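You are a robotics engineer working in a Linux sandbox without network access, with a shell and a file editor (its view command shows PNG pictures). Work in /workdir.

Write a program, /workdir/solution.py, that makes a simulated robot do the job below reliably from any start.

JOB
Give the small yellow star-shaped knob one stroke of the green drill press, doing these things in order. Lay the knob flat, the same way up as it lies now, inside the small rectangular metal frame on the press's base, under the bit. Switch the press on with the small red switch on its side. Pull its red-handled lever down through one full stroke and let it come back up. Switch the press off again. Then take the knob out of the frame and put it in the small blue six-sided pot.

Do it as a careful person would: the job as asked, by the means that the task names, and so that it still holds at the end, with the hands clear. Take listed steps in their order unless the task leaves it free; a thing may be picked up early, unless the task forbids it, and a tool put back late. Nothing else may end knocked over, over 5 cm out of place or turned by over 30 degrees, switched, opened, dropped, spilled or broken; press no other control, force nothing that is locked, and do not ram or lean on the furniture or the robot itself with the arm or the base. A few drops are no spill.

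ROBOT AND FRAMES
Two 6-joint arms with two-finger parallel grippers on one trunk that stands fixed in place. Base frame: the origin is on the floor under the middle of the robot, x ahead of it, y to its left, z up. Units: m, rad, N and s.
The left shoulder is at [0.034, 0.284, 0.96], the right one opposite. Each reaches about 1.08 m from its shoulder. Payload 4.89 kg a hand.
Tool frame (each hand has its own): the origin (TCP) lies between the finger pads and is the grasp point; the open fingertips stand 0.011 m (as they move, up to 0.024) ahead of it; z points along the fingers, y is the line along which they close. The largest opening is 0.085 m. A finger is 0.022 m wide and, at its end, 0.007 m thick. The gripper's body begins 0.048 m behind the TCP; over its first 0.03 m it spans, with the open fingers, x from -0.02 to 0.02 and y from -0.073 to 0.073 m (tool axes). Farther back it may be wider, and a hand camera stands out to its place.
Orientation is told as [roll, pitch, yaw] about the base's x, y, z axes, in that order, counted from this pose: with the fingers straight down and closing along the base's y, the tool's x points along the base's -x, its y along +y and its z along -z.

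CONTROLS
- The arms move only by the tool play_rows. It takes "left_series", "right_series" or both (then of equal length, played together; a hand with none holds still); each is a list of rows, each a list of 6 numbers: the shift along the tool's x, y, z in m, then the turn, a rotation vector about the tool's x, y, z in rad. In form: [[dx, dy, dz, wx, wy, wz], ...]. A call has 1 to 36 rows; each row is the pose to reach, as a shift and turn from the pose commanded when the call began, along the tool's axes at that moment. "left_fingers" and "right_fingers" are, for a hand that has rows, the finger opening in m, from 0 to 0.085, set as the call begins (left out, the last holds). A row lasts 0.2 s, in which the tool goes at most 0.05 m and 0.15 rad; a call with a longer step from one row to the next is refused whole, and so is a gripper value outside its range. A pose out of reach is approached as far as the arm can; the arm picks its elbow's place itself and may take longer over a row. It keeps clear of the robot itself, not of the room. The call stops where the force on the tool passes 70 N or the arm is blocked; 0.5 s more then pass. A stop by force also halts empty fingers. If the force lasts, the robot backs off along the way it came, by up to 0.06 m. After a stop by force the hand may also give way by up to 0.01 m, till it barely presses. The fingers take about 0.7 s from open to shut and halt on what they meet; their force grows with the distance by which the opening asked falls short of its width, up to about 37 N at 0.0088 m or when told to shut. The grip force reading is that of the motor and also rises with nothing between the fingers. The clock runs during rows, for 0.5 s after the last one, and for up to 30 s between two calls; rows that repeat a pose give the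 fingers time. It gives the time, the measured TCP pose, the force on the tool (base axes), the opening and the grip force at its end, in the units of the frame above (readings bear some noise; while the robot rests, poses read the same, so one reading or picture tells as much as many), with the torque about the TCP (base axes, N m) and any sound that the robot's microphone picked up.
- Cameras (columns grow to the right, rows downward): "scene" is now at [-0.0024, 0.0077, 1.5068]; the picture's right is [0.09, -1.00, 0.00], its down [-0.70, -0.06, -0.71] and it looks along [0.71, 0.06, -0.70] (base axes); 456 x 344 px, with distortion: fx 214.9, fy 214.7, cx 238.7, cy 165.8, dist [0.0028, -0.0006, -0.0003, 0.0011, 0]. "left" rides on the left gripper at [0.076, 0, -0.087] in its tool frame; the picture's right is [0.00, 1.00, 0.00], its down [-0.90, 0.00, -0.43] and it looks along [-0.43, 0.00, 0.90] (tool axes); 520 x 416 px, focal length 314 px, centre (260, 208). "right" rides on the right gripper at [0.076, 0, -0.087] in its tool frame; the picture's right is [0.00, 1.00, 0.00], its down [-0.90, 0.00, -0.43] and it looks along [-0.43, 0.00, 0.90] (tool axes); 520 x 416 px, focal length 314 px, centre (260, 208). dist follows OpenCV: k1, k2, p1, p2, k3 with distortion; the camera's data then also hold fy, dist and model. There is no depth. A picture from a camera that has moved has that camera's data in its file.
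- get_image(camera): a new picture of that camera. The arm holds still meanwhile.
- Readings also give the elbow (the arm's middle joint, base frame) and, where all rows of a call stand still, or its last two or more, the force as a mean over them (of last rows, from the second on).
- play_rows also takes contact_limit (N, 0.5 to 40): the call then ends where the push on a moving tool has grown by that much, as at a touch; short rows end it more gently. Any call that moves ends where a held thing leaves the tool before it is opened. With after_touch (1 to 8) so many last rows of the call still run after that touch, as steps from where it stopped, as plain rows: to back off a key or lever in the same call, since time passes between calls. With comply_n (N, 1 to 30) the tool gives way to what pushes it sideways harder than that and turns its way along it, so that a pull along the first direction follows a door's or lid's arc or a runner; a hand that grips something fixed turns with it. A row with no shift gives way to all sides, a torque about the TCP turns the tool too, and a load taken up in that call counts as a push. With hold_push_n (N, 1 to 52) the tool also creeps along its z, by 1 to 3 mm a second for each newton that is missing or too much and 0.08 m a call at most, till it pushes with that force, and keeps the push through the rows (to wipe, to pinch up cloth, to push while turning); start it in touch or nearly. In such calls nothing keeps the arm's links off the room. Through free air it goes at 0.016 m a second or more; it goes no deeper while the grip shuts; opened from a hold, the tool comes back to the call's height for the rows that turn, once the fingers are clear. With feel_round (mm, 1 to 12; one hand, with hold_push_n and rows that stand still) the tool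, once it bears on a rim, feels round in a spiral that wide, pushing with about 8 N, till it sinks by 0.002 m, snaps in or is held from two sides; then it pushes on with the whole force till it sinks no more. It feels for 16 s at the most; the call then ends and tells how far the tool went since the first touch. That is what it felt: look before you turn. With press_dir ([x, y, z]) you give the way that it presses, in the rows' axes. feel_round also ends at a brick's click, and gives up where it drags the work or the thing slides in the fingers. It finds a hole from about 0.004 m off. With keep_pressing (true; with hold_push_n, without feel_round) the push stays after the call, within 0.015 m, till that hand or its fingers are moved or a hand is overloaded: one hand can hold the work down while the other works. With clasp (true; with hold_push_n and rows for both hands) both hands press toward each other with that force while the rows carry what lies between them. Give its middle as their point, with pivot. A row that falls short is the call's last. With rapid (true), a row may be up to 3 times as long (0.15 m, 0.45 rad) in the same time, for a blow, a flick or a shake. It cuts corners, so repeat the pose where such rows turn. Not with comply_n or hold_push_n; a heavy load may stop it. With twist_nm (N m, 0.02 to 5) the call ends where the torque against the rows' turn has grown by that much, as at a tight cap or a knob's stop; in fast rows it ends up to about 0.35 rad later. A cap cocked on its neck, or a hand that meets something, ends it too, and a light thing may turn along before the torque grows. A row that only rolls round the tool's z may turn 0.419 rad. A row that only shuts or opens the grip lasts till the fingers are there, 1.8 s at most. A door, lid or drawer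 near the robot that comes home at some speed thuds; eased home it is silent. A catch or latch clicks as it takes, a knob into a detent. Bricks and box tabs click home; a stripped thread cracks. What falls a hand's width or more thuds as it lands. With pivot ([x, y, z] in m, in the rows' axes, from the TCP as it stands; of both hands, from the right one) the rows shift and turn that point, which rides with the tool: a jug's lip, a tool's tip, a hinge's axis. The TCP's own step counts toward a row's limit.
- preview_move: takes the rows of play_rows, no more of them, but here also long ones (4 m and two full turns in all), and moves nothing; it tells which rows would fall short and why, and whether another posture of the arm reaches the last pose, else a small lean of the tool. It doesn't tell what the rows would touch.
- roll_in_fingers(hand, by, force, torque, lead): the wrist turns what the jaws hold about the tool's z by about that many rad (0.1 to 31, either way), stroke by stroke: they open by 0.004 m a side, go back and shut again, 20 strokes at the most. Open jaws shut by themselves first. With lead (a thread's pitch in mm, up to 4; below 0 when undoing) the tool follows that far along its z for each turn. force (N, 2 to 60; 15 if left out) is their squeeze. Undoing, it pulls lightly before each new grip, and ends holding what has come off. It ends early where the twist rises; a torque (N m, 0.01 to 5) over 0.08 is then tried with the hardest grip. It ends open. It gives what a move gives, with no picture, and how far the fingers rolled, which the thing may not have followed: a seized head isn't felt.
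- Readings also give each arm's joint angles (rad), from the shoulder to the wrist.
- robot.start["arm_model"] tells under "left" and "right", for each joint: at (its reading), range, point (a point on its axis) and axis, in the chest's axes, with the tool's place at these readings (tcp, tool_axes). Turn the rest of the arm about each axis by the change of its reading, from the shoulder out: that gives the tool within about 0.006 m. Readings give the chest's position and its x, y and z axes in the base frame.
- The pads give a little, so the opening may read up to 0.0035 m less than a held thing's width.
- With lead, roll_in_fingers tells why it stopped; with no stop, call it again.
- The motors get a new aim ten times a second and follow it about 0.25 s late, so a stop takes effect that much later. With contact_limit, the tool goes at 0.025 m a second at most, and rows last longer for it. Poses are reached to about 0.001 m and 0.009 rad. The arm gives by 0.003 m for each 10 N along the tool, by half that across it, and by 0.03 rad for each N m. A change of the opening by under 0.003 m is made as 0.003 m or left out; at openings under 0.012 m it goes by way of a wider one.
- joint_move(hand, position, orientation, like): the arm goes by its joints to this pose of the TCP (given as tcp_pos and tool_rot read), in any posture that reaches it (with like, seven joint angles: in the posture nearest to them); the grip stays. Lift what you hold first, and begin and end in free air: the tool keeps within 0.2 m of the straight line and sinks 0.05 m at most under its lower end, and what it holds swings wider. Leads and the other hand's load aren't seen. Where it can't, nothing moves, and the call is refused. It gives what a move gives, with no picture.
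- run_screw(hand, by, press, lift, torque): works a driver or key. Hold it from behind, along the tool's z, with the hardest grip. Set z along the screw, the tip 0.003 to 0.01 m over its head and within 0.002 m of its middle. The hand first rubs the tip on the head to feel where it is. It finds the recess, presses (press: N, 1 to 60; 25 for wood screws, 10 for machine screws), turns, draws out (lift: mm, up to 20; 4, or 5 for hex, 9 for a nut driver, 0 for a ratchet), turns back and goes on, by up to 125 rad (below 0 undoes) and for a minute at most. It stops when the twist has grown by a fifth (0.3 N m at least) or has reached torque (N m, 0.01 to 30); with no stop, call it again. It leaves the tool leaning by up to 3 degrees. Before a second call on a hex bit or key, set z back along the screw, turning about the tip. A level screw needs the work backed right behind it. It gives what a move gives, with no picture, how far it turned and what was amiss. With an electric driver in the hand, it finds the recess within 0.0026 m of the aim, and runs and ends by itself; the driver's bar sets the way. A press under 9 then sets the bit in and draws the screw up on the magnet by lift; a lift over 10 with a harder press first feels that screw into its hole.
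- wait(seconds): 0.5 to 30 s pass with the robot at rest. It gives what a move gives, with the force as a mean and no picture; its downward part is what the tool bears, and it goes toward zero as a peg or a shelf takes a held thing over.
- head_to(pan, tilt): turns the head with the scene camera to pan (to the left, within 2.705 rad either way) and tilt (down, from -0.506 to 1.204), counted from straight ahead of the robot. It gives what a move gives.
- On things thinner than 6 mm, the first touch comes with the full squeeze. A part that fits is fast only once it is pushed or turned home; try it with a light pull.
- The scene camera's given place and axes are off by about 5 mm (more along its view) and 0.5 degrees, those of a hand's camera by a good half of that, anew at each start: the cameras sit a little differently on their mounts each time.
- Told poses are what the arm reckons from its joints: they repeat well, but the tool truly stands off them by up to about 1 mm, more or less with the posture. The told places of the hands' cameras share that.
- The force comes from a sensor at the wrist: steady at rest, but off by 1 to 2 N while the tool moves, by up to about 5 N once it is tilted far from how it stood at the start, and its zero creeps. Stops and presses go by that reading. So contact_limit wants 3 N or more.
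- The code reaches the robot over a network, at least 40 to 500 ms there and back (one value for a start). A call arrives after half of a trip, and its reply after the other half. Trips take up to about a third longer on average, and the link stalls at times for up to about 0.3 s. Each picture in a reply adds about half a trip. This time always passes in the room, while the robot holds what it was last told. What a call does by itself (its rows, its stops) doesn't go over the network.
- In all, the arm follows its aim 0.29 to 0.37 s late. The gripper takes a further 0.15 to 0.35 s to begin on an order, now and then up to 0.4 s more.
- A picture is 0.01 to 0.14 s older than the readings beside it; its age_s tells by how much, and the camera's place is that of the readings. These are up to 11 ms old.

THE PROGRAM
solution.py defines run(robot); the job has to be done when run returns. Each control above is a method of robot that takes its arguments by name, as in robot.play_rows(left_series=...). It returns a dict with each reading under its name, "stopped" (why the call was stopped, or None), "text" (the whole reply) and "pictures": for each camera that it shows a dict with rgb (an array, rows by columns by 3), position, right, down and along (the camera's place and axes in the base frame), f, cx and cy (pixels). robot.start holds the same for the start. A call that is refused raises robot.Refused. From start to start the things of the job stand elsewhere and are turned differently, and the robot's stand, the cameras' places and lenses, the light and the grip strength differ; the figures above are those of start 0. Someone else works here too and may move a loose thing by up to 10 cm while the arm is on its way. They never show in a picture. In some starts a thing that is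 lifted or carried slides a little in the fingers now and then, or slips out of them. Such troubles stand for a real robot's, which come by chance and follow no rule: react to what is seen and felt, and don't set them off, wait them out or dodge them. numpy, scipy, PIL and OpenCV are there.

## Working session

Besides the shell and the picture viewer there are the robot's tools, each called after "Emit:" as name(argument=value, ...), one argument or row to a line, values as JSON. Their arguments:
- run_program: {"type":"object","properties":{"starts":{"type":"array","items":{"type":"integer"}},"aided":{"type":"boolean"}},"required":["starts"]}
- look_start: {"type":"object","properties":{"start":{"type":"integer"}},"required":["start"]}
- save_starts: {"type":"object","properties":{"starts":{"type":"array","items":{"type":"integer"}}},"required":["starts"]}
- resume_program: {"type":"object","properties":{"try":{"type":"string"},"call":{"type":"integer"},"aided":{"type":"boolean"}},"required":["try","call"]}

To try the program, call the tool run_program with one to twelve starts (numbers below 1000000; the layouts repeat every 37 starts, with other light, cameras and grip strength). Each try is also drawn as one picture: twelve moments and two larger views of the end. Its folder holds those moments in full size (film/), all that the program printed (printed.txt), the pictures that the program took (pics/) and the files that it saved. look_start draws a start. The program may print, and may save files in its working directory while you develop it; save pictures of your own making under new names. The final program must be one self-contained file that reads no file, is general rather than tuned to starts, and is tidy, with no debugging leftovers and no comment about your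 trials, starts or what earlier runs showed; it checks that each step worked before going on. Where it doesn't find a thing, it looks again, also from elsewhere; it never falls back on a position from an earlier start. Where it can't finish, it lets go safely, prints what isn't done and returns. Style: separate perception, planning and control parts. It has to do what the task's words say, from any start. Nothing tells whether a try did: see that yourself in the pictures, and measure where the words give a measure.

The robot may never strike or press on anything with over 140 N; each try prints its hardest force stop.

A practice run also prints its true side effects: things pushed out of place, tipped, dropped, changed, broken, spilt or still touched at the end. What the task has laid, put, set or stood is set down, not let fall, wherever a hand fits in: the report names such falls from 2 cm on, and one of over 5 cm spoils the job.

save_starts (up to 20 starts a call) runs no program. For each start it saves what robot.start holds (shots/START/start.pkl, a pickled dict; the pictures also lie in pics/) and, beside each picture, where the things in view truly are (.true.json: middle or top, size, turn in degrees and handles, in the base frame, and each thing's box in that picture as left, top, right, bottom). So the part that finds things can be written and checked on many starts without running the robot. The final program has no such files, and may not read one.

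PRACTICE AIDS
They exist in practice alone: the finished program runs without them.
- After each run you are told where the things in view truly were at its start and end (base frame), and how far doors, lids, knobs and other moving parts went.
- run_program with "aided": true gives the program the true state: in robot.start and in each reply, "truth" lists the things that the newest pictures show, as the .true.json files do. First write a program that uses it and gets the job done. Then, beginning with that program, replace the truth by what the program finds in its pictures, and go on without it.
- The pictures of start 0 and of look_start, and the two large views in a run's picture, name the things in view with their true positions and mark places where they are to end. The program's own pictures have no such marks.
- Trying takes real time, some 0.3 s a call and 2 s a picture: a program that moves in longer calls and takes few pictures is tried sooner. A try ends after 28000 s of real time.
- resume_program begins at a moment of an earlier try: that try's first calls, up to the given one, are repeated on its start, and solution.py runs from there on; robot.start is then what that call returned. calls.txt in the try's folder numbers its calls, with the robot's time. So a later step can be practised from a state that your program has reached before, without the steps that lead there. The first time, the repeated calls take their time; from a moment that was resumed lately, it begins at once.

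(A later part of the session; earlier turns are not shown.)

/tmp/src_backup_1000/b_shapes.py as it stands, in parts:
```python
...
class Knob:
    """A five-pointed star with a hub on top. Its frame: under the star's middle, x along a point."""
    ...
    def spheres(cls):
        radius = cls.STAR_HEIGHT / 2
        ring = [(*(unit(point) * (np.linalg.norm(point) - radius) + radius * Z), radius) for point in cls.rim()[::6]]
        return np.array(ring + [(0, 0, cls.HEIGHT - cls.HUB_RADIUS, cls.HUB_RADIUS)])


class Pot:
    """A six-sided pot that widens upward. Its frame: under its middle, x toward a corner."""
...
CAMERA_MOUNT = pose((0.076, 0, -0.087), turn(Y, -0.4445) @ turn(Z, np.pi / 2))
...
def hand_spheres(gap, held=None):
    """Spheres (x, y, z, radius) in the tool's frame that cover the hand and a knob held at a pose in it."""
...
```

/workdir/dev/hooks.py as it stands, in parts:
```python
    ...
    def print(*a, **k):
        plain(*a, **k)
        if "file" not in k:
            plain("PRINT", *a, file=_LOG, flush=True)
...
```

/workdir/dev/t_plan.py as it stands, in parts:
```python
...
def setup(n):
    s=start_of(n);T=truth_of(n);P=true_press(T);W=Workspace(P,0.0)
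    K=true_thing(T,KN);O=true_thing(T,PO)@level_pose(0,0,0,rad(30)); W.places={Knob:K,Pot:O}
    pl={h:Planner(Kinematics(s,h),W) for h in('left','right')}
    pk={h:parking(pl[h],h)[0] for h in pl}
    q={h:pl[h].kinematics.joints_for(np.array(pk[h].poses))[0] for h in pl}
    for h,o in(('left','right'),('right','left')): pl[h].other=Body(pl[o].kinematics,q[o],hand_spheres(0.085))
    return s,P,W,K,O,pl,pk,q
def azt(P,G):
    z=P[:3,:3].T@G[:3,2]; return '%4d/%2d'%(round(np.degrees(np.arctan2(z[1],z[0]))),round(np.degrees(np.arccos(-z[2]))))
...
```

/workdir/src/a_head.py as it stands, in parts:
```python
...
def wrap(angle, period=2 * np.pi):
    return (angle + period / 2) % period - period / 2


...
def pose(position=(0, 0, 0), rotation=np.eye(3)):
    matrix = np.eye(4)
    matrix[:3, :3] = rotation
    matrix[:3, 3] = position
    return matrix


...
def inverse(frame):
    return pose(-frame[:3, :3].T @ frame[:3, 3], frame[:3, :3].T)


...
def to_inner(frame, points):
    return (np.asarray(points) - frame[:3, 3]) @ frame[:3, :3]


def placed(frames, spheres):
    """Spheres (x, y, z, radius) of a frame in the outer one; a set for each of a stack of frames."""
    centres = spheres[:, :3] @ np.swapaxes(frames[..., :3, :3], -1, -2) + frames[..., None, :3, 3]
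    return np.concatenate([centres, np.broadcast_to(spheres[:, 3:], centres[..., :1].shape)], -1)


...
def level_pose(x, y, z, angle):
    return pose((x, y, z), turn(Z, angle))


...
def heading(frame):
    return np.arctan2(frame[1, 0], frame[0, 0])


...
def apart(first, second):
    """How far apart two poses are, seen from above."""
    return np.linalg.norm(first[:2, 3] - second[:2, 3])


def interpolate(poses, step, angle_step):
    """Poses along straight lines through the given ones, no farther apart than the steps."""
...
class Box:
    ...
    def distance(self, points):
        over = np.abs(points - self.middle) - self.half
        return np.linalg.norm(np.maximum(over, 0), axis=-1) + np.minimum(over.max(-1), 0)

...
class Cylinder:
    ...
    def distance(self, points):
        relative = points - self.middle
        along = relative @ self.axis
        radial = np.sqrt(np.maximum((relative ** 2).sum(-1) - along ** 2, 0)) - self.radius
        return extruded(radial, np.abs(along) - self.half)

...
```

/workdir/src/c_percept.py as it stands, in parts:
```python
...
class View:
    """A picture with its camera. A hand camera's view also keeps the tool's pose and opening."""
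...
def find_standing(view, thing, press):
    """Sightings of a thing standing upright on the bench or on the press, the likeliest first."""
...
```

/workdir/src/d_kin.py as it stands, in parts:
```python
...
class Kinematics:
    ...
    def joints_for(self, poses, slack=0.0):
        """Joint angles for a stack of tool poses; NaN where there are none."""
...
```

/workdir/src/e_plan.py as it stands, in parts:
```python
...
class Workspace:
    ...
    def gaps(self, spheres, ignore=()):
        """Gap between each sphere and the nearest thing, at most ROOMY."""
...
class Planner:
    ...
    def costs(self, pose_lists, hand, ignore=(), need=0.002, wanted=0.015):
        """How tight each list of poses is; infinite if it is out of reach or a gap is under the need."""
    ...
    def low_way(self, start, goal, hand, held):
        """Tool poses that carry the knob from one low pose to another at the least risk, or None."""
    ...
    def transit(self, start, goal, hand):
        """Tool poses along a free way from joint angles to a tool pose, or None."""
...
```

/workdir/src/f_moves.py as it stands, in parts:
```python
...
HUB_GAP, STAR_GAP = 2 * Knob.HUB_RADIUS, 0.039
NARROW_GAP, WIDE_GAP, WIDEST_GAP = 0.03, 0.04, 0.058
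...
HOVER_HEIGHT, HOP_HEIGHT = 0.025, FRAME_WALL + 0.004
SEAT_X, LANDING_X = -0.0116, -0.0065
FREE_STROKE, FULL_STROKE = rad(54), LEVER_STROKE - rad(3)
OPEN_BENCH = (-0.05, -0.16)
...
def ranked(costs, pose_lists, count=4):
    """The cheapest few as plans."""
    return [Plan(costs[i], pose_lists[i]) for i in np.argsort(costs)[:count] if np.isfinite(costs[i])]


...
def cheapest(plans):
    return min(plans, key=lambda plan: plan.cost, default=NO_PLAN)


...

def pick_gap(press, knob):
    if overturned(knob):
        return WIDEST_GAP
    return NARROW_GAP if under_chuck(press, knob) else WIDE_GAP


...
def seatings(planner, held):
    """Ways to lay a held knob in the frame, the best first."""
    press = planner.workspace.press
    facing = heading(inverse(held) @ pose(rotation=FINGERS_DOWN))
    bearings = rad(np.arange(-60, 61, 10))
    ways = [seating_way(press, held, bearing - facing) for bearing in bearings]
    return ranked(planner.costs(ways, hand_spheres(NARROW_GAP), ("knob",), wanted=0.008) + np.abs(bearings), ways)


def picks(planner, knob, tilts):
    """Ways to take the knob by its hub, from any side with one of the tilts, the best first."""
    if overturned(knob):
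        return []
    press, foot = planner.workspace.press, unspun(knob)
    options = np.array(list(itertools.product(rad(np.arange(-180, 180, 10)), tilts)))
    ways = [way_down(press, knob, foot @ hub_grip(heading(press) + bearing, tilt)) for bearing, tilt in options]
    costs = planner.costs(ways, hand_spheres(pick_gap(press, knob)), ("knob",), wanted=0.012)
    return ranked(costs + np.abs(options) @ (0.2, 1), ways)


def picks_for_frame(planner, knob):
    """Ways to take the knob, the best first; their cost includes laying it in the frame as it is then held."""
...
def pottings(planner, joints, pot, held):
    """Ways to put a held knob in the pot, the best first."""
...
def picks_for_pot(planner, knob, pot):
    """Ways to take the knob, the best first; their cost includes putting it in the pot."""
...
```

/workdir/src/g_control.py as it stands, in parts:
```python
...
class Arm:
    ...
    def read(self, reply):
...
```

```bash
cd /workdir && cat dev/hooks.py dev/build.py dev/t_carry.py dev/common.py
```

```text
# ---- development hooks ----
import pickle as _pickle, time as _time
np.set_printoptions(precision=4, suppress=True, linewidth=200)
_D = {"truth": {}, "n": 0, "t": 0.0}
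_LOG = None
_KN, _PO = "printed star knob", "printed plant pot"


def debug(*a):
    if a and isinstance(a[0], str) and a[0] == "STEP":
        _D["step"] = a[1]
    print("[%5.1f v%d]" % (_D["t"], _D["n"]), *[np.round(x, 4) if isinstance(x, (float, np.floating)) else x for x in a], flush=True, file=_LOG)


def _absorb(reply):
    for t in reply.get("truth") or []:
        _D["truth"][t["name"]] = t


def debug_start(robot):
    global _LOG, print
    _LOG = open("log.txt", "w")
    plain = print

    def print(*a, **k):
        plain(*a, **k)
        if "file" not in k:
            plain("PRINT", *a, file=_LOG, flush=True)
    _absorb(robot.start)
    _D["real"] = _time.time()
    init = View.__init__

    def keep(self, picture, side=None, tool=None, gap=None):
        init(self, picture, side, tool, gap)
        _D["n"] += 1
        _D["last"] = dict(pic=picture, side=side, tool=tool, gap=gap, truth=dict(_D["truth"]))
        if "rig" in _D:
            _D["last"].update(press=_D["rig"].press, mounts=_D["rig"].survey.mounts, held=_D["rig"].arms[side].held if side else None,
                              places={k.NAME: v for k, v in _D["rig"].workspace.places.items()})
        _pickle.dump(_D["last"], open("v%02d_%s.pkl" % (_D["n"], side), "wb"))
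        _D["v"] = _D["n"]
    View.__init__ = keep
    rig_init = Rig.__init__

    class Spy:
        def __init__(self, robot):
            self._r = robot

        def __getattr__(self, name):
            return getattr(self._r, name)

        def get_image(self, **k):
            r = self._r.get_image(**k)
            _absorb(r)
            return r

    def rig_keep(self, robot, press):
        rig_init(self, Spy(robot), press)
        _D["rig"] = self
    Rig.__init__ = rig_keep


def debug_aim(arm, last):
    e = offset(last, arm.pose)
    if not arm.stopped and (np.linalg.norm(e[:3]) > 0.004 or np.linalg.norm(e[3:]) > 0.015):
        debug("   aim", arm.side, np.round(1000 * e, 1))


def debug_reply(arm, reply):
    _D["t"] = reply.get("time", 0.0)
    arm.force = np.array(reply[f"{arm.side}_contact_force"])
    extra = [l[:150] for l in reply.get("text", "").split("\n")
             if not l.startswith(("left", "right", "chest", "head", "time", "truth", "stopped")) and l.strip()]
    if _D["t"] and ((arm.stopped and "as much as was asked" not in arm.stopped) or extra):
        debug("   reply", arm.side, (arm.stopped or "").replace("the force on the tool changed by as much as was asked; the commanded pose now", "touch#").split("#")[0][:130], extra, "gap %.4f" % arm.gap)


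def _true_press():
    j = _D["truth"].get("drill press jig")
    return None if j is None else pose(j["top"], turn(Z, rad(j["yaw"] + 90)))


def _true(thing):
    t = _D["truth"].get(_KN if thing is Knob else _PO)
    return None if t is None else (pose([*t["centre"][:2], t["foot_top_z"][0]], turn(Z, rad(t["yaw"] + (0 if thing is Knob else 30)))), t["tilt"])


def debug_survey(rig, arm):
    P = _true_press()
    debug("survey", len(rig.survey.views), "mount", np.round(1000 * rig.survey.mounts[arm.side], 1),
          "press", rig.press[:3, 3], round(np.degrees(heading(rig.press)), 2), "" if P is None else np.round(1000 * offset(P, rig.press)[[0, 1, 2, 5]], 1))


def debug_seen(job, thing, sightings):
    P = job.rig.press
    for s in sightings[:2]:
        out = ["seen", thing.NAME, "%.2f" % s.agreement, np.round(1000 * to_inner(P, s.pose[:3, 3]), 1), round(np.degrees(wrap(heading(s.pose) - heading(P), thing.PERIOD)), 1)]
        t = _true(thing)
        if t is not None:
            out += ["err", np.round(1000 * (s.pose[:3, 3] - t[0][:3, 3]) @ P[:3, :3], 1), round(np.degrees(wrap(heading(s.pose) - heading(t[0]), thing.PERIOD)), 1), "tilt", t[1]]
        debug(*out)
    if not sightings:
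        debug("seen no", thing.NAME)


def debug_held(job, arm):
    t = _true(Knob)
    if t is not None:
        k = arm.pose @ arm.held
        debug("held err", np.round(1000 * (k[:3, 3] - t[0][:3, 3]) @ job.rig.press[:3, :3], 1), round(np.degrees(wrap(heading(k) - heading(t[0]), Knob.PERIOD)), 1), "tilt", t[1], "gap", arm.gap)


def debug_look(job, arm):
    if _D["truth"]:
        job.rig.picture(arm)
        debug("truth", *[(_D["truth"][k]["centre"], _D["truth"][k]["tilt"]) for k in (_KN, _PO) if k in _D["truth"]])


def debug_fail(rig, arm, plans):
    hand = hand_spheres(arm.gap, arm.held)
    pl = rig.planners[arm.side]
    debug("FAIL", arm.side, len(plans), arm.joints, pl.kinematics.joints_for(arm.pose[None], 1.0)[0], pl.clearance(arm.joints[None], hand).T)
    for p in plans:
        q = pl.kinematics.joints_for(p.poses[0][None])
        debug("     ", p.cost, q[0], pl.clearance(q, hand).T)


def debug_truth():
    if _D["truth"]:
        debug("truth", [(k[12:], t["now"]) for k, t in _D["truth"].items() if "now" in t and k.startswith("drill")])


def debug_fallen(job, seen):
    k = inverse(job.rig.press) @ seen.pose
    debug("fallen %.2f" % seen.agreement, np.round(1000 * k[:3, 3], 1), "tilt %.1f az %.0f" % (np.degrees(np.arccos(min(1, k[2, 2]))), np.degrees(np.arctan2(k[1, 2], k[0, 2]))), "under %.1f" % (1000 * underside(placed(k, Knob.spheres()))))


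"""build.py [final]: concatenates src into solution.py; the final build drops the development hooks."""
import glob,sys,re
text=''.join(open(f).read() for f in sorted(glob.glob('/workdir/src/[a-z]_*.py')))
if sys.argv[1:]==['final']:
    text=''.join(l for l in text.splitlines(True) if not re.match(r'\s*debug\w*\(',l))
    assert 'debug' not in text
else:
    text+=open('/workdir/dev/hooks.py').read()
    if sys.argv[1:]: text+=open('/workdir/dev/inject.py').read().replace('@MODE@',sys.argv[1])
text=re.sub(r'\n{4,}','\n\n\n',text)
compile(text,'solution.py','exec')
open('/workdir/solution.py','w').write(text); print(text.count('\n'),'lines')
from t_plan import *
img=np.full((3*330,5*330,3),255,np.uint8); slot=[0]
def px(k,i): return (np.c_[(i%5)*330+150-k[:,1]*500,(i//5)*330+190-k[:,0]*600*500/600]).astype(np.int32)
def describe(P,way,held,W):
    if way is None: return 'NONE'
    way=interpolate(np.array(way),0.004,0.05)
    kw=(np.array(way)@held)[:,:3,3]; k=to_inner(P,kw); tilt=np.degrees(np.arccos(np.clip((np.array(way)@held)[:,2,2],-1,1))).max()
    d=np.r_[0,np.linalg.norm(np.diff(k,axis=0),axis=1)]
    i=slot[0]
    for p,z in zip(px(k,i),k[:,2]): cv2.circle(img,tuple(int(v) for v in p),2,(0,int(np.clip(255-z*3500,0,255)),int(np.clip(z*3500,0,255))),-1)
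    return 'zmax %3d xmin %4d tilt %2d len %3d harm %5.2f'%(1000*k[:,2].max(),1000*k[:,0].min(),tilt,1000*d.sum(),(W.carrying_risk(kw)*d).sum())
def go(pl,start,plans,held):
    q=pl.kinematics.joints_for(start[None])[0]
    for j,p in enumerate(plans):
        w=pl.low_way(start,p.poses[0],hand_spheres(HUB_GAP,held),held)
        if w is not None: return [start]+w,'low%d '%j+azt(pl.workspace.press,start)+azt(pl.workspace.press,p.poses[0])
    for p in plans:
        w=pl.transit(q,p.poses[0],hand_spheres(HUB_GAP,held))
        if w is not None: return [start]+w,'TRANSIT'
    return None,''
for i,n in enumerate(map(int,sys.argv[2:])):
    slot[0]=i
    s,P,W,K,O,pl,pk,q=setup(n); t=time.time()
    cv2.polylines(img,[px(np.array([(-.073,-.072),(.128,-.072),(.128,.072),(-.073,.072)]),i)],True,(0,0,0)); cv2.polylines(img,[px(np.array([(-.19,-.3),(-.19,.25)]),i)],True,(0,0,0))
    cv2.circle(img,tuple(int(v) for v in px(to_inner(P,O[:3,3])[None],i)[0]),18,(255,0,0)); cv2.putText(img,str(n),((i%5)*330+10,(i//5)*330+30),0,0.7,(0,0,0))
    ps={h:cheapest(picks_for_frame(pl[h],K)) for h in pl}; h=min(pl,key=lambda h:ps[h].cost+(1.2 if h=='left' else 0))
    easy=min(cheapest(picks_for_frame(pl[g],P@pose((*OPEN_BENCH,-0.02)))).cost for g in pl)
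    p=ps[h]; out='%2d %s'%(n,h[0])
    if p.cost>easy+2.5:
        ps={g:cheapest(picks(pl[g],K,rad([0,15,30,42]))) for g in pl}; h=min(pl,key=lambda h:ps[h].cost+(1.2 if h=='left' else 0)); p=ps[h]
        held=inverse(p.poses[-1])@K; del W.places[Knob]
        w,how=go(pl[h],p.poses[0],set_downs(pl[h],held),held); out+=' relay '+how+' '+describe(P,w,held,W)
    else:
        held=inverse(p.poses[-1])@K; del W.places[Knob]
        w,how=go(pl[h],p.poses[0],seatings(pl[h],held),held); out+=' seat  '+how+' '+describe(P,w,held,W)
    S=P@level_pose(SEAT_X,0,0,0); W.places[Knob]=S
    h=min(pl,key=lambda g:cheapest(picks_for_pot(pl[g],S,O)).cost+(1.2 if g=='left' else 0))
    p=picks_for_pot(pl[h],S,O)[0]; held=inverse(p.poses[-1])@S; del W.places[Knob]
    t1=time.time(); w,how=go(pl[h],p.poses[0],pottings(pl[h],pl[h].kinematics.joints_for(p.poses[0][None])[0],O,held),held)
    out+=' | %s pot '%h[0]+how+' '+describe(P,w,held,W)
    print(out,'%.1fs'%(time.time()-t1),flush=True)
cv2.imwrite(sys.argv[1],img)
import sys,glob
for f in sorted(glob.glob('/workdir/src/[a-z]_*.py'))+['/workdir/dev/hooks.py']:
    exec(compile(open(f).read(),f,'exec'),globals())
import pickle,json
def truth_of(n):
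    T={}
    for f in glob.glob(f'/workdir/shots/{n%37}/pics/*.true.json'):
        for t in json.load(open(f))['things']: T.setdefault(t['name'],t)
    return T
def start_of(n): return pickle.load(open(f'/workdir/shots/{n}/start.pkl','rb'))
def true_press(T):
    j=T['drill press jig']; return pose(j['top'],turn(Z,rad(j['yaw']+90)))
def true_thing(T,name):
    t=T[name]; return pose([*t['centre'][:2],t['foot_top_z'][0]],turn(Z,rad(t['yaw'])))
KN,PO='printed star knob','printed plant pot'
def load_view(f):
    D=pickle.load(open(f,'rb')); v=View(D['pic'],D['side'],D['tool'],D['gap'])
    if D['side']: v.camera=v.tool@CAMERA_MOUNT@nudge(D['mounts'][D['side']])
    return v,D
```

```bash
cd /workdir && sed -n 1,70p src/c_percept.py && cat runs/028_start63130/pics/083_right.json && cat dev/t_plan.py | head -40
```

```text
# =============================================================================
# Perception
# =============================================================================

COLOURS = {
    "red": lambda r, g, b: r - 2.1 * np.maximum(g, b) - 4,
    "yellow": lambda r, g, b: np.minimum(0.48 * g - b, g - 0.52 * r) - 2,
    "blue": lambda r, g, b: np.minimum(b - 1.12 * g, b - 1.2 * r) - 3,
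}


class View:
    """A picture with its camera. A hand camera's view also keeps the tool's pose and opening."""

    def __init__(self, picture, side=None, tool=None, gap=None):
        self.rgb = picture["rgb"].astype(np.float32)
        self.smooth = cv2.GaussianBlur(self.rgb, (0, 0), 0.7).transpose(2, 0, 1)
        self.focal = picture["f"]
        self.centre = np.array([picture["cx"], picture["cy"]]) - 0.5
        axes = np.array([picture["right"], picture["down"], picture["along"]]).T
        self.camera = pose(picture["position"], Rotation.from_matrix(axes).as_matrix())
        self.side, self.tool, self.gap = side, tool, gap

    def project(self, points, frame=np.eye(4)):
        seen = to_outer(inverse(self.camera) @ frame, points)
        return self.focal * seen[..., :2] / np.maximum(seen[..., 2:], 0.01) + self.centre

    def rays(self, pixels):
        flat = (np.asarray(pixels) - self.centre) / self.focal
        return unit(np.concatenate([flat, np.ones_like(flat[..., :1])], -1)) @ self.camera[:3, :3].T

    def on_plane(self, pixel, point, normal=Z):
        ray, origin = self.rays(pixel), self.camera[:3, 3]
        return origin + ray * ((point - origin) @ normal) / (ray @ normal)

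    def pixel_size(self, point):
        return to_inner(self.camera, point)[2] / self.focal

    def inside(self, pixels, margin=0):
        size = np.array(self.rgb.shape[1::-1]) - 1
        return ((pixels >= margin) & (pixels <= size - margin)).all(-1)

    def past_the_fingers(self, pixels):
        """The pixels that the camera's own fingers don't cover."""
        if self.tool is None:
            return pixels
        hand = hand_spheres(self.gap)
        fingers = placed(self.tool, hand[hand[:, 2] > -0.045])
        misses = np.linalg.norm(np.cross(self.rays(pixels)[:, None], fingers[:, :3] - self.camera[:3, 3]), axis=-1)
        return pixels[(misses > fingers[:, 3] + 0.001).all(1)]

    def colour(self, name):
        """A map that is above zero where the picture has the colour."""
        return COLOURS[name](*self.smooth)

    def blobs(self, name, least_area=6):
        """Middle, area and mask of each patch of a colour."""
        count, labels, stats, middles = cv2.connectedComponentsWithStats((self.colour(name) > 0).astype(np.uint8))
        areas = stats[:, cv2.CC_STAT_AREA]
        return [(middles[i], areas[i], labels == i) for i in range(1, count) if areas[i] >= least_area]


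def sample(image, pixels, outside=0.0):
    return map_coordinates(image, [pixels[..., 1], pixels[..., 0]], order=1, cval=outside)


# ---- The press --------------------------------------------------------------

{"position": [0.3591, -0.0302, 0.8479], "right": [0.0004, 1.0, 0.0022], "down": [0.4457, -0.0022, 0.8951], "along": [0.8951, 0.0006, -0.4457], "f": 314.2, "cx": 260.0, "cy": 208.0, "age_s": 0.033}from common import *
import time
def setup(n):
    s=start_of(n);T=truth_of(n);P=true_press(T);W=Workspace(P,0.0)
    K=true_thing(T,KN);O=true_thing(T,PO)@level_pose(0,0,0,rad(30)); W.places={Knob:K,Pot:O}
    pl={h:Planner(Kinematics(s,h),W) for h in('left','right')}
    pk={h:parking(pl[h],h)[0] for h in pl}
    q={h:pl[h].kinematics.joints_for(np.array(pk[h].poses))[0] for h in pl}
    for h,o in(('left','right'),('right','left')): pl[h].other=Body(pl[o].kinematics,q[o],hand_spheres(0.085))
    return s,P,W,K,O,pl,pk,q
def azt(P,G):
    z=P[:3,:3].T@G[:3,2]; return '%4d/%2d'%(round(np.degrees(np.arctan2(z[1],z[0]))),round(np.degrees(np.arccos(-z[2]))))
if __name__=='__main__':
  for n in map(int,sys.argv[1:]) if sys.argv[1:] else range(37):
    s,P,W,K,O,pl,pk,q=setup(n); print(n,[pk[h].poses[0][:3,3] for h in pl])
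    for h in pl:
        t=time.time(); W.places[Knob]=K; p=cheapest(picks_for_frame(pl[h],K)); out='   %5s pick %5.2f '%(h,p.cost)
        if p.poses is not None:
            held=inverse(p.poses[-1])@K; z=cheapest(seatings(pl[h],held)); out+=azt(P,p.poses[-1])+' seat %.2f '%z.cost+azt(P,z.poses[-1])
        else: out+=' '*25
        t1=time.time(); W.places[Knob]=P@level_pose(SEAT_X,0,0,0)
        w=cheapest(switch_ways(pl[h])); out+=' | sw %5.2f '%w.cost+(azt(P,w.poses[1]) if w.poses else ' '*7)
        t2=time.time()
        l=cheapest([LeverPath.best(pl[h],f) for f in(0,np.pi)]); out+=' | lev %5.2f '%l.cost
        if l.poses: out+='%d '%l.poses.flip+' '.join('%d,%d'%tuple(np.round(np.degrees(x))) for x in l.poses.stances[::2])
        print(out,' t %.1f %.1f %.1f'%(t1-t,t2-t1,time.time()-t2),flush=True)
```

```bash
cd /workdir/dev && cat > t_potwatch.py <<'E'
from t_plan import *
from PIL import Image
d=sys.argv[1]; n=int(d.rstrip('/').split('start')[1])%37
s,P,W,K,O,pl,pk,q=setup(n)
print('true pot',np.round(1000*to_inner(P,O[:3,3]),1),round(np.degrees(wrap(heading(O)-heading(P),Pot.PERIOD)),1))
for f in sorted(glob.glob(d+'/pics/*.png')):
    if 'scene' in f or '000_' in f: continue
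    pic=json.load(open(f[:-4]+'.json')); pic['rgb']=np.array(Image.open(f).convert('RGB'))
    v=View(pic); side='left' if 'left' in f else 'right'
    tool=v.camera@inverse(CAMERA_MOUNT); v.tool=tool; v.gap=0.05; v.side=side
    out=f.split('/')[-1]+' tool '+str(np.round(1000*to_inner(P,tool[:3,3])))+azt(P,tool)+' cam '+str(np.round(1000*to_inner(P,v.camera[:3,3])))
    for x in find_standing(v,Pot,P)[:1]:
        out+=' pot %.2f '%x.agreement+str(np.round(1000*to_inner(P,x.pose[:3,3]),1))+' %.1f'%np.degrees(wrap(heading(x.pose)-heading(P),Pot.PERIOD))
    print(out)
E
python t_potwatch.py /workdir/runs/028_start63130
```

```text
true pot [-106.   15.  -20.] 22.0
004_right.png tool [-90. -23. 128.]  40/27 cam [-178.   -0.  199.] pot 0.84 [-104.7   13.2  -19.8] 22.3
007_right.png tool [-84.  37. 147.]   4/24 cam [-127.  110.  225.] pot 0.95 [-107.    13.7  -20.1] 22.9
009_right.png tool [-69.   1. 105.]   1/16 cam [-166.    1.  167.] pot 0.83 [-103.2   15.   -18.6] 22.3
012_right.png tool [-72. -54. 147.]  12/24 cam [ -94. -136.  225.] pot 0.78 [-106.4   18.9  -19.5] 23.6
015_right.png tool [  57. -151.   78.] 165/ 6 cam [  -9. -134.  171.]
017_right.png tool [  32. -147.   64.]   0/42 cam [ -82. -147.   78.]
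024_right.png tool [-62. -17.  65.]  20/42 cam [-169.  -56.   79.] pot 0.61 [-98.3  18.2 -19.2] 24.6
036_right.png tool [-47. -63. 100.]  60/29 cam [-101. -157.  140.] pot 0.94 [-105.    18.9  -19.7] 23.3
042_left.png tool [ 74. 100. 216.] -90/50 cam [ 75. 117. 330.] pot 0.96 [-110.1   14.5  -20.3] 22.1
050_left.png tool [ 73. 100. 216.] -90/50 cam [ 74. 117. 330.] pot 0.97 [-110.4   14.3  -20.5] 21.6
053_left.png tool [-79. -85. 406.]  56/35 cam [-140.  -63.  501.] pot 0.96 [-107.1   14.   -19.7] 22.6
059_left.png tool [-144.  -55.  115.]  76/79 cam [-234. -127.  103.] pot 0.86 [-109.7    9.2  -19.1] 22.3
063_left.png tool [-77. -86. 404.]  56/35 cam [-139.  -65.  499.] pot 0.95 [-107.    14.2  -19.6] 21.9
066_left.png tool [ 74.  99. 215.] -90/50 cam [ 74. 116. 329.] pot 0.97 [-110.4   14.1  -20.3] 22.4
073_left.png tool [ 75.  98. 215.] -90/50 cam [ 74. 116. 329.] pot 0.96 [-110.4   14.   -20.4] 21.9
078_right.png tool [-122.    2.  122.]  54/19 cam [-124.   49.  227.] pot 0.97 [-106.7   13.9  -20.3] 22.3
081_right.png tool [-80.  -0. 126.]   0/19 cam [-180.    0.  184.] pot 0.73 [-102.9   15.   -19.4] 20.8
083_right.png tool [-62.  -0.  66.]   0/38 cam [-176.   -0.   88.] pot 0.52 [-101.5   18.1  -20. ] 20.5
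089_right.png tool [-107.   16.   95.]   0/28 cam [-215.   16.  136.] pot 0.79 [-114.2   24.4  -18.1] -21.4
093_right.png tool [-91.  16. 151.]   0/16 cam [-188.   16.  214.] pot 0.83 [-113.1   25.1  -19.3] -20.4
095_right.png tool [-116.   25.   95.]  15/28 cam [-221.   -2.  136.] pot 0.88 [-113.7   25.   -19. ] -21.0
103_right.png tool [-120.   15.  124.]  60/16 cam [-95.  58. 228.] pot 0.98 [-117.1   24.   -20. ] -20.7
```

```bash
cd /workdir/dev && cat > t_brush.py <<'E'
from t_plan import *
def kgap(W,k): return 1000*W.gaps(placed(k,Knob.spheres())[None],("knob",)).min()
def true_gap(O,k): 
    s=placed(inverse(O)@k,Knob.spheres()); return 1000*(Pot.distance(s[:,:3])-s[:,3]).min()
for n in map(int,sys.argv[1:]) if sys.argv[1:] else range(37):
    s,P,W,K,O,pl,pk,q=setup(n)
    out='%2d pot %s'%(n,np.round(1000*to_inner(P,O[:3,3]))[:2])
    ps={h:cheapest(picks_for_frame(pl[h],K)) for h in pl}; h=min(pl,key=lambda h:ps[h].cost+(1.2 if h=='left' else 0)); p=ps[h]
    easy=min(cheapest(picks_for_frame(pl[g],P@pose((*OPEN_BENCH,-0.02)))).cost for g in pl)
    if p.poses is not None:
        held=inverse(p.poses[-1])@K; z=cheapest(seatings(pl[h],held))
        out+=' | %s pick %s %5.2f%s gap %3.0f seat %s gap %3.0f'%(h[0],azt(P,p.poses[-1]),p.cost,'*' if p.cost>easy+2.5 else ' ',kgap(W,p.poses[0]@held),azt(P,z.poses[0]),kgap(W,z.poses[0]@held))
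    S=P@level_pose(SEAT_X,0,0,0); W.places[Knob]=S
    ps={g:cheapest(picks_for_pot(pl[g],S,O)) for g in pl}; h=min(pl,key=lambda g:ps[g].cost+(1.2 if g=='left' else 0)); p=ps[h]
    held=inverse(p.poses[-1])@S
    out+=' | %s out %s %5.2f gap %3.0f (to the pot itself %3.0f)'%(h[0],azt(P,p.poses[0]),p.cost,kgap(W,p.poses[0]@held),true_gap(O,p.poses[0]@held))
    print(out,flush=True)
E
nproc; for r in "0 1 2 3 4 5 6 7 8 9" "10 11 12 13 14 15 16 17 18" "19 20 21 22 23 24 25 26 27" "28 29 30 31 32 33 34 35 36"; do OMP_NUM_THREADS=1 python t_brush.py $r > "/tmp/br_${r%% *}.txt" & done; wait; cat /tmp/br_0.txt /tmp/br_10.txt /tmp/br_19.txt /tmp/br_28.txt | tee /tmp/brush_before.txt
```

```text
2
 0 pot [121. 166.] | r pick    0/42  0.00  gap  45 seat    0/42 gap  25 | r out    0/38  2.72 gap  25 (to the pot itself 191)
 1 pot [-79. 110.] | r pick    0/42  0.00  gap  45 seat    0/42 gap  25 | r out    0/38  1.71 gap  25 (to the pot itself  55)
 2 pot [ 54. 178.] | r pick    0/42  0.00  gap  45 seat    0/42 gap  25 | r out    0/38  1.85 gap  25 (to the pot itself 133)
 3 pot [-124.   87.] | r pick   30/50  0.11  gap  38 seat    0/50 gap  25 | r out    0/38  1.76 gap  25 (to the pot itself  59)
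 4 pot [ 90. 113.] | r pick   20/50  0.83  gap  45 seat    0/50 gap  25 | l out    0/38  2.17 gap  25 (to the pot itself 116)
 5 pot [-64. 173.] | r pick    0/42  0.00  gap  45 seat    0/42 gap  25 | r out    0/38  1.92 gap  25 (to the pot itself 103)
 6 pot [-124.  -32.] | r pick    0/42  0.16  gap  45 seat    0/42 gap  21 | r out    0/38  1.78 gap  18 (to the pot itself  18)
 7 pot [115. 179.] | r pick    0/42  0.00  gap  45 seat    0/42 gap  25 | r out    0/38  2.68 gap  25 (to the pot itself 195)
 8 pot [-106.   15.] | r pick    0/42  0.11  gap  45 seat    0/42 gap  -5 | r out    0/38  1.97 gap  -4 (to the pot itself   2)
 9 pot [-129.  189.] | r pick    0/42  0.00  gap  37 seat    0/42 gap  25 | r out    0/38  2.01 gap  25 (to the pot itself 154)
10 pot [-115.   69.] | r pick    0/42  0.00  gap  45 seat    0/42 gap  25 | r out    0/38  1.88 gap  25 (to the pot itself  40)
11 pot [153. 187.] | r pick    0/42  0.00  gap  45 seat    0/42 gap  25 | r out    0/38  2.02 gap  25 (to the pot itself 230)
12 pot [ 66. 111.] | r pick    0/42  0.00  gap  45 seat    0/42 gap  25 | r out    0/38  2.14 gap  25 (to the pot itself 110)
13 pot [ 90. 104.] | r pick    0/42  0.00  gap  45 seat    0/42 gap  25 | r out    0/38  2.38 gap  25 (to the pot itself 111)
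14 pot [-122.  -15.] | r pick    0/42  0.16  gap  45 seat    0/42 gap  11 | r out    0/38  1.79 gap  12 (to the pot itself  15)
15 pot [-130.  134.] | r pick    0/55  0.00  gap  38 seat    0/55 gap  25 | r out    0/38  1.86 gap  25 (to the pot itself  98)
16 pot [-47. 104.] | r pick  -20/46  4.25* gap  45 seat  -30/46 gap  25 | r out    0/38  2.48 gap  25 (to the pot itself  44)
17 pot [-56. 176.] | r pick   50/42  2.13  gap  44 seat    0/42 gap  25 | r out    0/38  1.78 gap  25 (to the pot itself 119)
18 pot [ 71. 116.] | r pick    0/55  1.91  gap  32 seat    0/55 gap  25 | l out    0/38  1.84 gap  25 (to the pot itself 106)
19 pot [-120.   -8.] | r pick  -60/46  1.36  gap  23 seat  -20/46 gap  15 | r out    0/38  1.86 gap   9 (to the pot itself  11)
20 pot [-112.  156.] | r pick    0/42  0.00  gap  45 seat    0/42 gap  25 | r out    0/38  1.99 gap  25 (to the pot itself 107)
21 pot [-20. 188.] | r pick  -30/42  3.01* gap  45 seat    0/42 gap  25 | r out    0/38  2.02 gap  25 (to the pot itself 134)
22 pot [-33. 168.] | r pick    0/42  0.00  gap  43 seat    0/42 gap  25 | r out    0/38  1.62 gap  25 (to the pot itself 118)
23 pot [ -8. 204.] | r pick    0/42  0.00  gap  45 seat    0/42 gap  25 | r out    0/38  1.94 gap  25 (to the pot itself 144)
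24 pot [134. 168.] | r pick  -20/42  0.07  gap  45 seat    0/42 gap  25 | r out    0/38  2.39 gap  25 (to the pot itself 184)
25 pot [-120.   30.] | r pick  -20/42  0.21  gap  45 seat    0/42 gap  16 | r out    0/38  1.81 gap  14 (to the pot itself  18)
26 pot [-127.   93.] | r pick    0/46  0.00  gap  33 seat    0/46 gap  25 | r out    0/38  1.86 gap  25 (to the pot itself  66)
27 pot [-136.  -50.] | r pick    0/42  0.90  gap  45 seat   50/42 gap  25 | r out   60/48  2.71 gap  25 (to the pot itself  48)
28 pot [-69. 199.] | r pick    0/46  0.00  gap  35 seat    0/46 gap  25 | r out    0/38  1.83 gap  25 (to the pot itself 142)
29 pot [ 17. 130.] | r pick  -30/50  0.10  gap  35 seat    0/50 gap  25 | r out    0/38  1.93 gap  25 (to the pot itself  98)
30 pot [-11. 191.] | r pick    0/42  0.00  gap  45 seat    0/42 gap  25 | r out    0/38  1.70 gap  25 (to the pot itself 138)
31 pot [ 69. 188.] | r pick  -50/55  0.24  gap  26 seat    0/55 gap  25 | r out    0/38  1.87 gap  25 (to the pot itself 176)
32 pot [-13. 111.] | r pick    0/42  0.00  gap  45 seat    0/42 gap  25 | r out    0/38  1.67 gap  25 (to the pot itself  67)
33 pot [ 71. 186.] | r pick    0/42  0.00  gap  45 seat    0/42 gap  25 | r out    0/38  1.71 gap  25 (to the pot itself 162)
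34 pot [-11. 156.] | r pick  -20/42  0.97  gap  45 seat   50/42 gap  25 | r out   60/48  2.86 gap  25 (to the pot itself 143)
35 pot [-17. 135.] | r pick    0/42  0.00  gap  45 seat    0/42 gap  25 | r out    0/38  1.95 gap  25 (to the pot itself  79)
36 pot [-130.  174.] | r pick    0/42  0.00  gap  45 seat    0/42 gap  25 | r out    0/38  2.01 gap  25 (to the pot itself 140)
```

```bash
cd /workdir && cp -r src /tmp/src_028 && cat dev/ed.py && python - <<'E'
import re
p='src/f_moves.py'; t=open(p).read()
def sub(a,b):
    global t
    assert t.count(a)==1,a
    t=t.replace(a,b)
sub('''def pick_gap(press, knob):''','''def brushing(planner, knobs):
    """A cost for each pose of the held knob that brings it close to something."""
    gaps = planner.workspace.gaps(placed(np.array(knobs), Knob.spheres()), ("knob",)).min(1)
    return 400 * np.maximum(KNOB_ROOM - gaps, 0)


def pick_gap(press, knob):''')
sub('''    return ranked(planner.costs(ways, hand_spheres(NARROW_GAP), ("knob",), wanted=0.008) + np.abs(bearings), ways)
''','''    costs = planner.costs(ways, hand_spheres(NARROW_GAP), ("knob",), wanted=0.008)
    return ranked(costs + brushing(planner, [way[0] @ held for way in ways]) + np.abs(bearings), ways)
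''')
sub('''    return ranked(costs + np.abs(options) @ (0.2, 1), ways)
''','''    lifted = [hover @ inverse(grip) @ knob for hover, _, grip in ways]
    return ranked(costs + brushing(planner, lifted) + np.abs(options) @ (0.2, 1), ways)
''')
sub('''SEAT_X, LANDING_X =''','''KNOB_ROOM = 0.012
SEAT_X, LANDING_X =''')
open(p,'w').write(t)
E
cd dev; for r in "0 1 2 3 4 5 6 7 8 9 10 11 12 13 14 15 16 17 18" "19 20 21 22 23 24 25 26 27 28 29 30 31 32 33 34 35 36"; do OMP_NUM_THREADS=1 python t_brush.py $r > "/tmp/br_${r%% *}.txt" & done; wait; cat /tmp/br_0.txt /tmp/br_19.txt > /tmp/brush_after.txt; diff /tmp/brush_before.txt /tmp/brush_after.txt
```

```text
import os
def sub(f,a,b):
    f=os.path.join('/workdir/src',f) if not f.startswith('/') else f
    s=open(f).read(); assert s.count(a)==1,(f,a,s.count(a)); open(f,'w').write(s.replace(a,b))
def cut(f,a,b,new):
    """replace from a up to (not including) b; b None = end"""
    f=os.path.join('/workdir/src',f) if not f.startswith('/') else f
    s=open(f).read(); assert s.count(a)==1,(f,a,s.count(a)); i=s.index(a); j=len(s) if b is None else s.index(b,i+1)
    open(f,'w').write(s[:i]+new+s[j:])
9c9
<  8 pot [-106.   15.] | r pick    0/42  0.11  gap  45 seat    0/42 gap  -5 | r out    0/38  1.97 gap  -4 (to the pot itself   2)
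---
>  8 pot [-106.   15.] | r pick    0/42  0.52  gap  45 seat   30/42 gap  12 | r out   40/42  2.55 gap  18 (to the pot itself  16)
15c15
< 14 pot [-122.  -15.] | r pick    0/42  0.16  gap  45 seat    0/42 gap  11 | r out    0/38  1.79 gap  12 (to the pot itself  15)
---
> 14 pot [-122.  -15.] | r pick    0/42  0.16  gap  45 seat  -10/42 gap  14 | r out    0/38  1.79 gap  12 (to the pot itself  15)
20c20
< 19 pot [-120.   -8.] | r pick  -60/46  1.36  gap  23 seat  -20/46 gap  15 | r out    0/38  1.86 gap   9 (to the pot itself  11)
---
> 19 pot [-120.   -8.] | r pick  -60/46  1.36  gap  23 seat  -20/46 gap  15 | r out  -20/42  2.23 gap  14 (to the pot itself  14)
```

```bash
cd /workdir/dev && cat > t_brush2.py <<'E'
from t_plan import *
def true_gap(O,k): 
    s=placed(inverse(O)@k,Knob.spheres()); return 1000*(Pot.distance(s[:,:3])-s[:,3]).min()
def way_of(pl,start,plans,held):
    hand=hand_spheres(HUB_GAP,held)
    for j,p in enumerate(plans):
        w=pl.low_way(start,p.poses[0],hand,held)
        if w is not None: return [start]+w,'low%d'%j
    q=pl.kinematics.joints_for(start[None])[0]
    for p in plans:
        w=pl.transit(q,p.poses[0],hand)
        if w is not None: return [start]+w,'TRANSIT'
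    return None,'NONE'
def least(O,w,held):
    if w is None: return np.nan
    s=placed(inverse(O)@interpolate(np.array(w),0.003,0.03),hand_spheres(HUB_GAP,held)); return 1000*(Pot.distance(s[...,:3])-s[...,3]).min()
rng=np.random.default_rng(int(sys.argv[1]))
for it in range(int(sys.argv[2])):
    n=int(rng.choice([3,6,8,10,14,19,25,26,27,1,16]))
    s,P,W,K,O,pl,pk,q=setup(n)
    O=P@level_pose(-0.102-0.012*rng.random()**2,rng.uniform(-0.06,0.06),-0.02,rng.uniform(0,1.05)); W.places[Pot]=O
    if apart(O,K)<0.06: continue
    out='%2d pot %s'%(n,np.round(1000*to_inner(P,O[:3,3]))[:2])
    K=P@pose((*OPEN_BENCH,-0.02)) if n==16 else K; W.places[Knob]=K
    ps={h:cheapest(picks_for_frame(pl[h],K)) for h in pl}; h=min(pl,key=lambda h:ps[h].cost+(1.2 if h=='left' else 0)); p=ps[h]
    if p.poses is None: out+=' NO PICK'
    else:
        held=inverse(p.poses[-1])@K; del W.places[Knob]; zs=seatings(pl[h],held); z=zs[0]
        w,how=way_of(pl[h],p.poses[0],zs,held)
        out+=' | %s %5.2f seat %s gap %3.0f %7s %3.0f'%(h[0],p.cost,azt(P,z.poses[0]),true_gap(O,z.poses[0]@held),how,least(O,w,held))
    S=P@level_pose(SEAT_X,0,0,0); W.places[Knob]=S
    ps={g:cheapest(picks_for_pot(pl[g],S,O)) for g in pl}; h=min(pl,key=lambda g:ps[g].cost+(1.2 if g=='left' else 0)); p=ps[h]
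    if p.poses is None: out+=' NO OUT'
    else:
        held=inverse(p.poses[-1])@S; del W.places[Knob]
        w,how=way_of(pl[h],p.poses[0],pottings(pl[h],pl[h].kinematics.joints_for(p.poses[0][None])[0],O,held),held)
        out+=' | %s out %s %5.2f gap %3.0f %7s %3.0f'%(h[0],azt(P,p.poses[0]),p.cost,true_gap(O,p.poses[0]@held),how,least(O,w,held))
    print(out,flush=True)
E
for r in 1 2; do OMP_NUM_THREADS=1 timeout 550 python t_brush2.py $r 20 > /tmp/b2_$r.txt 2>&1 & done; wait; cat /tmp/b2_1.txt /tmp/b2_2.txt
```

```text
19 pot [-113.  -43.] | r  1.18 seat  -10/46 gap  25    low0  18 | r out    0/38  1.76 gap  19    low0  15
19 pot [-103.   -9.] | r  1.71 seat  -40/46 gap  16    low0  14 | r out  -40/42  2.41 gap  16    low0  14
 8 pot [-106.  -57.] | r  0.00 seat    0/42 gap  17    low0  15 | r out    0/38  1.72 gap  20    low0  14
14 pot [-105.  -20.] | r  0.52 seat  -30/42 gap  18    low0  10 | r out  -30/42  2.17 gap  15    low0  14
 6 pot [-104.  -44.] | r  0.17 seat  -10/42 gap  20    low0  17 | r out  -10/42  2.20 gap  20    low0  15
10 pot [-102.  -29.] | r  0.52 seat  -30/42 gap  14    low0  14 | r out  -30/42  2.06 gap  15    low0   6
 3 pot [-105.   58.] | r  0.11 seat    0/50 gap  22    low0  22 | r out    0/38  1.75 gap  21    low0  15
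10 pot [-108.    5.] | r  0.70 seat   40/42 gap  18    low0  18 | r out   40/42  2.29 gap  19    low0  15
 6 pot [-107.   33.] | r  0.35 seat   10/42 gap  14    low0  14 | r out   20/42  2.29 gap  20    low0  10
27 pot [-102.    3.] | r  0.90 seat   50/42 gap  14    low0  14 | r out   70/48  2.87 gap  28    low0  13
16 pot [-102.   17.] | r  1.10 seat   40/42 gap  22    low0  22 | r out   40/42  3.43 gap  22    low0  15
 8 pot [-103.   41.] | r  0.17 seat   10/42 gap  16    low0  16 | r out   20/42  2.12 gap  24    low0  15
25 pot [-105.   30.] | r  0.42 seat   20/42 gap  14    low0  14 | r out   20/42  2.27 gap  14    low0  12
19 pot [-108.   34.] | r  0.87 seat   10/55 gap  15    low0  15 | r out   20/42  2.17 gap  17    low0  10
 1 pot [-110.  -37.] | r  0.17 seat  -10/42 gap  20    low0  19 | r out  -10/42  2.20 gap  19    low0  15
 8 pot [-111.   45.] | r  0.00 seat    0/42 gap  19    low0  19 | r out    0/38  1.71 gap  16    low0  11
 1 pot [-103.  -59.] | r  0.00 seat    0/42 gap  23    low0  16 | r out    0/38  1.97 gap  23    low0  14
 8 pot [-110.  -26.] | r  0.35 seat  -20/42 gap  19    low0  14 | r out  -20/42  2.14 gap  19    low0  15
26 pot [-107.   37.] NO PICK | r out   20/42  2.11 gap  22    low0  10
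 1 pot [-103.   38.] | r  0.35 seat   20/42 gap  16    low0  16 | r out   20/42  2.23 gap  16    low0   9
 8 pot [-106.   27.] | r  0.35 seat   20/42 gap  14    low0  14 | r out   30/42  2.27 gap  19    low0   9
 1 pot [-103.   19.] | r  0.52 seat   40/42 gap  22    low0  22 | r out   40/42  2.41 gap  21    low0   8
 3 pot [-102.   -8.] | r  0.83 seat  -50/46 gap  18    low0  12 | r out  -60/48  2.64 gap  26    low0  14
16 pot [-107.   56.] | r  0.96 seat   30/42 gap  46    low0  44 | r out    0/38  3.31 gap  25    low0  15
14 pot [-104.  -38.] | r  0.35 seat  -10/42 gap  16    low0  15 | r out  -20/42  2.25 gap  22    low0  11
25 pot [-112.   33.] | r  0.24 seat   10/42 gap  14    low0  14 | r out   10/42  2.17 gap  13    low0  13
19 pot [-112.   -3.] | r  1.71 seat  -40/46 gap  21    low0  18 | r out   40/48  2.49 gap  14    low0  13
 6 pot [-108.   42.] | r  0.17 seat   10/42 gap  22    low0  22 | r out   10/42  2.21 gap  21    low0  10
14 pot [-105.   11.] | r  0.70 seat   40/42 gap  21    low0  21 | r out   40/42  2.51 gap  20    low0  10
14 pot [-104.   47.] | r  0.17 seat   10/42 gap  22    low0  22 | r out   10/42  2.23 gap  23    low0  14
 3 pot [-105.   23.] | r  0.64 seat   30/50 gap  14    low0  14 | r out   30/42  2.28 gap  13    low0  11
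 1 pot [-105.  -34.] | r  0.35 seat  -20/42 gap  22    low0  19 | r out  -20/42  2.26 gap  20    low0  10
19 pot [-108.   -5.] | r  1.71 seat  -40/46 gap  20    low0  17 | r out  -40/42  2.49 gap  20    low0  15
 3 pot [-110.  -14.] | r  0.64 seat  -30/50 gap  19    low0  14 | r out  -30/42  2.15 gap  19    low0  15
27 pot [-109.  -11.] | r  0.90 seat   50/42 gap  22    low0  22 | r out   60/48  2.62 gap  30    low0  14
25 pot [-102.  -38.] | r  0.42 seat  -10/42 gap  10    low0  10 | r out  -20/42  2.28 gap  20    low0  13
 6 pot [-102.   40.] | r  0.35 seat   10/42 gap  14    low0  14 | r out   20/42  2.24 gap  16    low0   9
 6 pot [-104.   -1.] | r  0.74 seat  -50/46 gap  17    low0  15 | r out  -70/48  2.70 gap  33    low0  13
```

```bash
cd /workdir && python dev/build.py final && diff /tmp/final_candidate_1.py solution.py; python -c "print([(s,s%37) for s in (63130,92508,96208,92551,92593,96293,92636,92654)])"
```

```text
1968 lines
1111a1112
> KNOB_ROOM = 0.012
1215a1217,1222
> def brushing(planner, knobs):
>     """A cost for each pose of the held knob that brings it close to something."""
>     gaps = planner.workspace.gaps(placed(np.array(knobs), Knob.spheres()), ("knob",)).min(1)
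>     return 400 * np.maximum(KNOB_ROOM - gaps, 0)
> 
> 
1238c1245,1246
<     return ranked(planner.costs(ways, hand_spheres(NARROW_GAP), ("knob",), wanted=0.008) + np.abs(bearings), ways)
---
>     costs = planner.costs(ways, hand_spheres(NARROW_GAP), ("knob",), wanted=0.008)
>     return ranked(costs + brushing(planner, [way[0] @ held for way in ways]) + np.abs(bearings), ways)
1249c1257,1258
<     return ranked(costs + np.abs(options) @ (0.2, 1), ways)
---
>     lifted = [hover @ inverse(grip) @ knob for hover, _, grip in ways]
>     return ranked(costs + brushing(planner, lifted) + np.abs(options) @ (0.2, 1), ways)
[(63130, 8), (92508, 8), (96208, 8), (92551, 14), (92593, 19), (96293, 19), (92636, 25), (92654, 6)]
```

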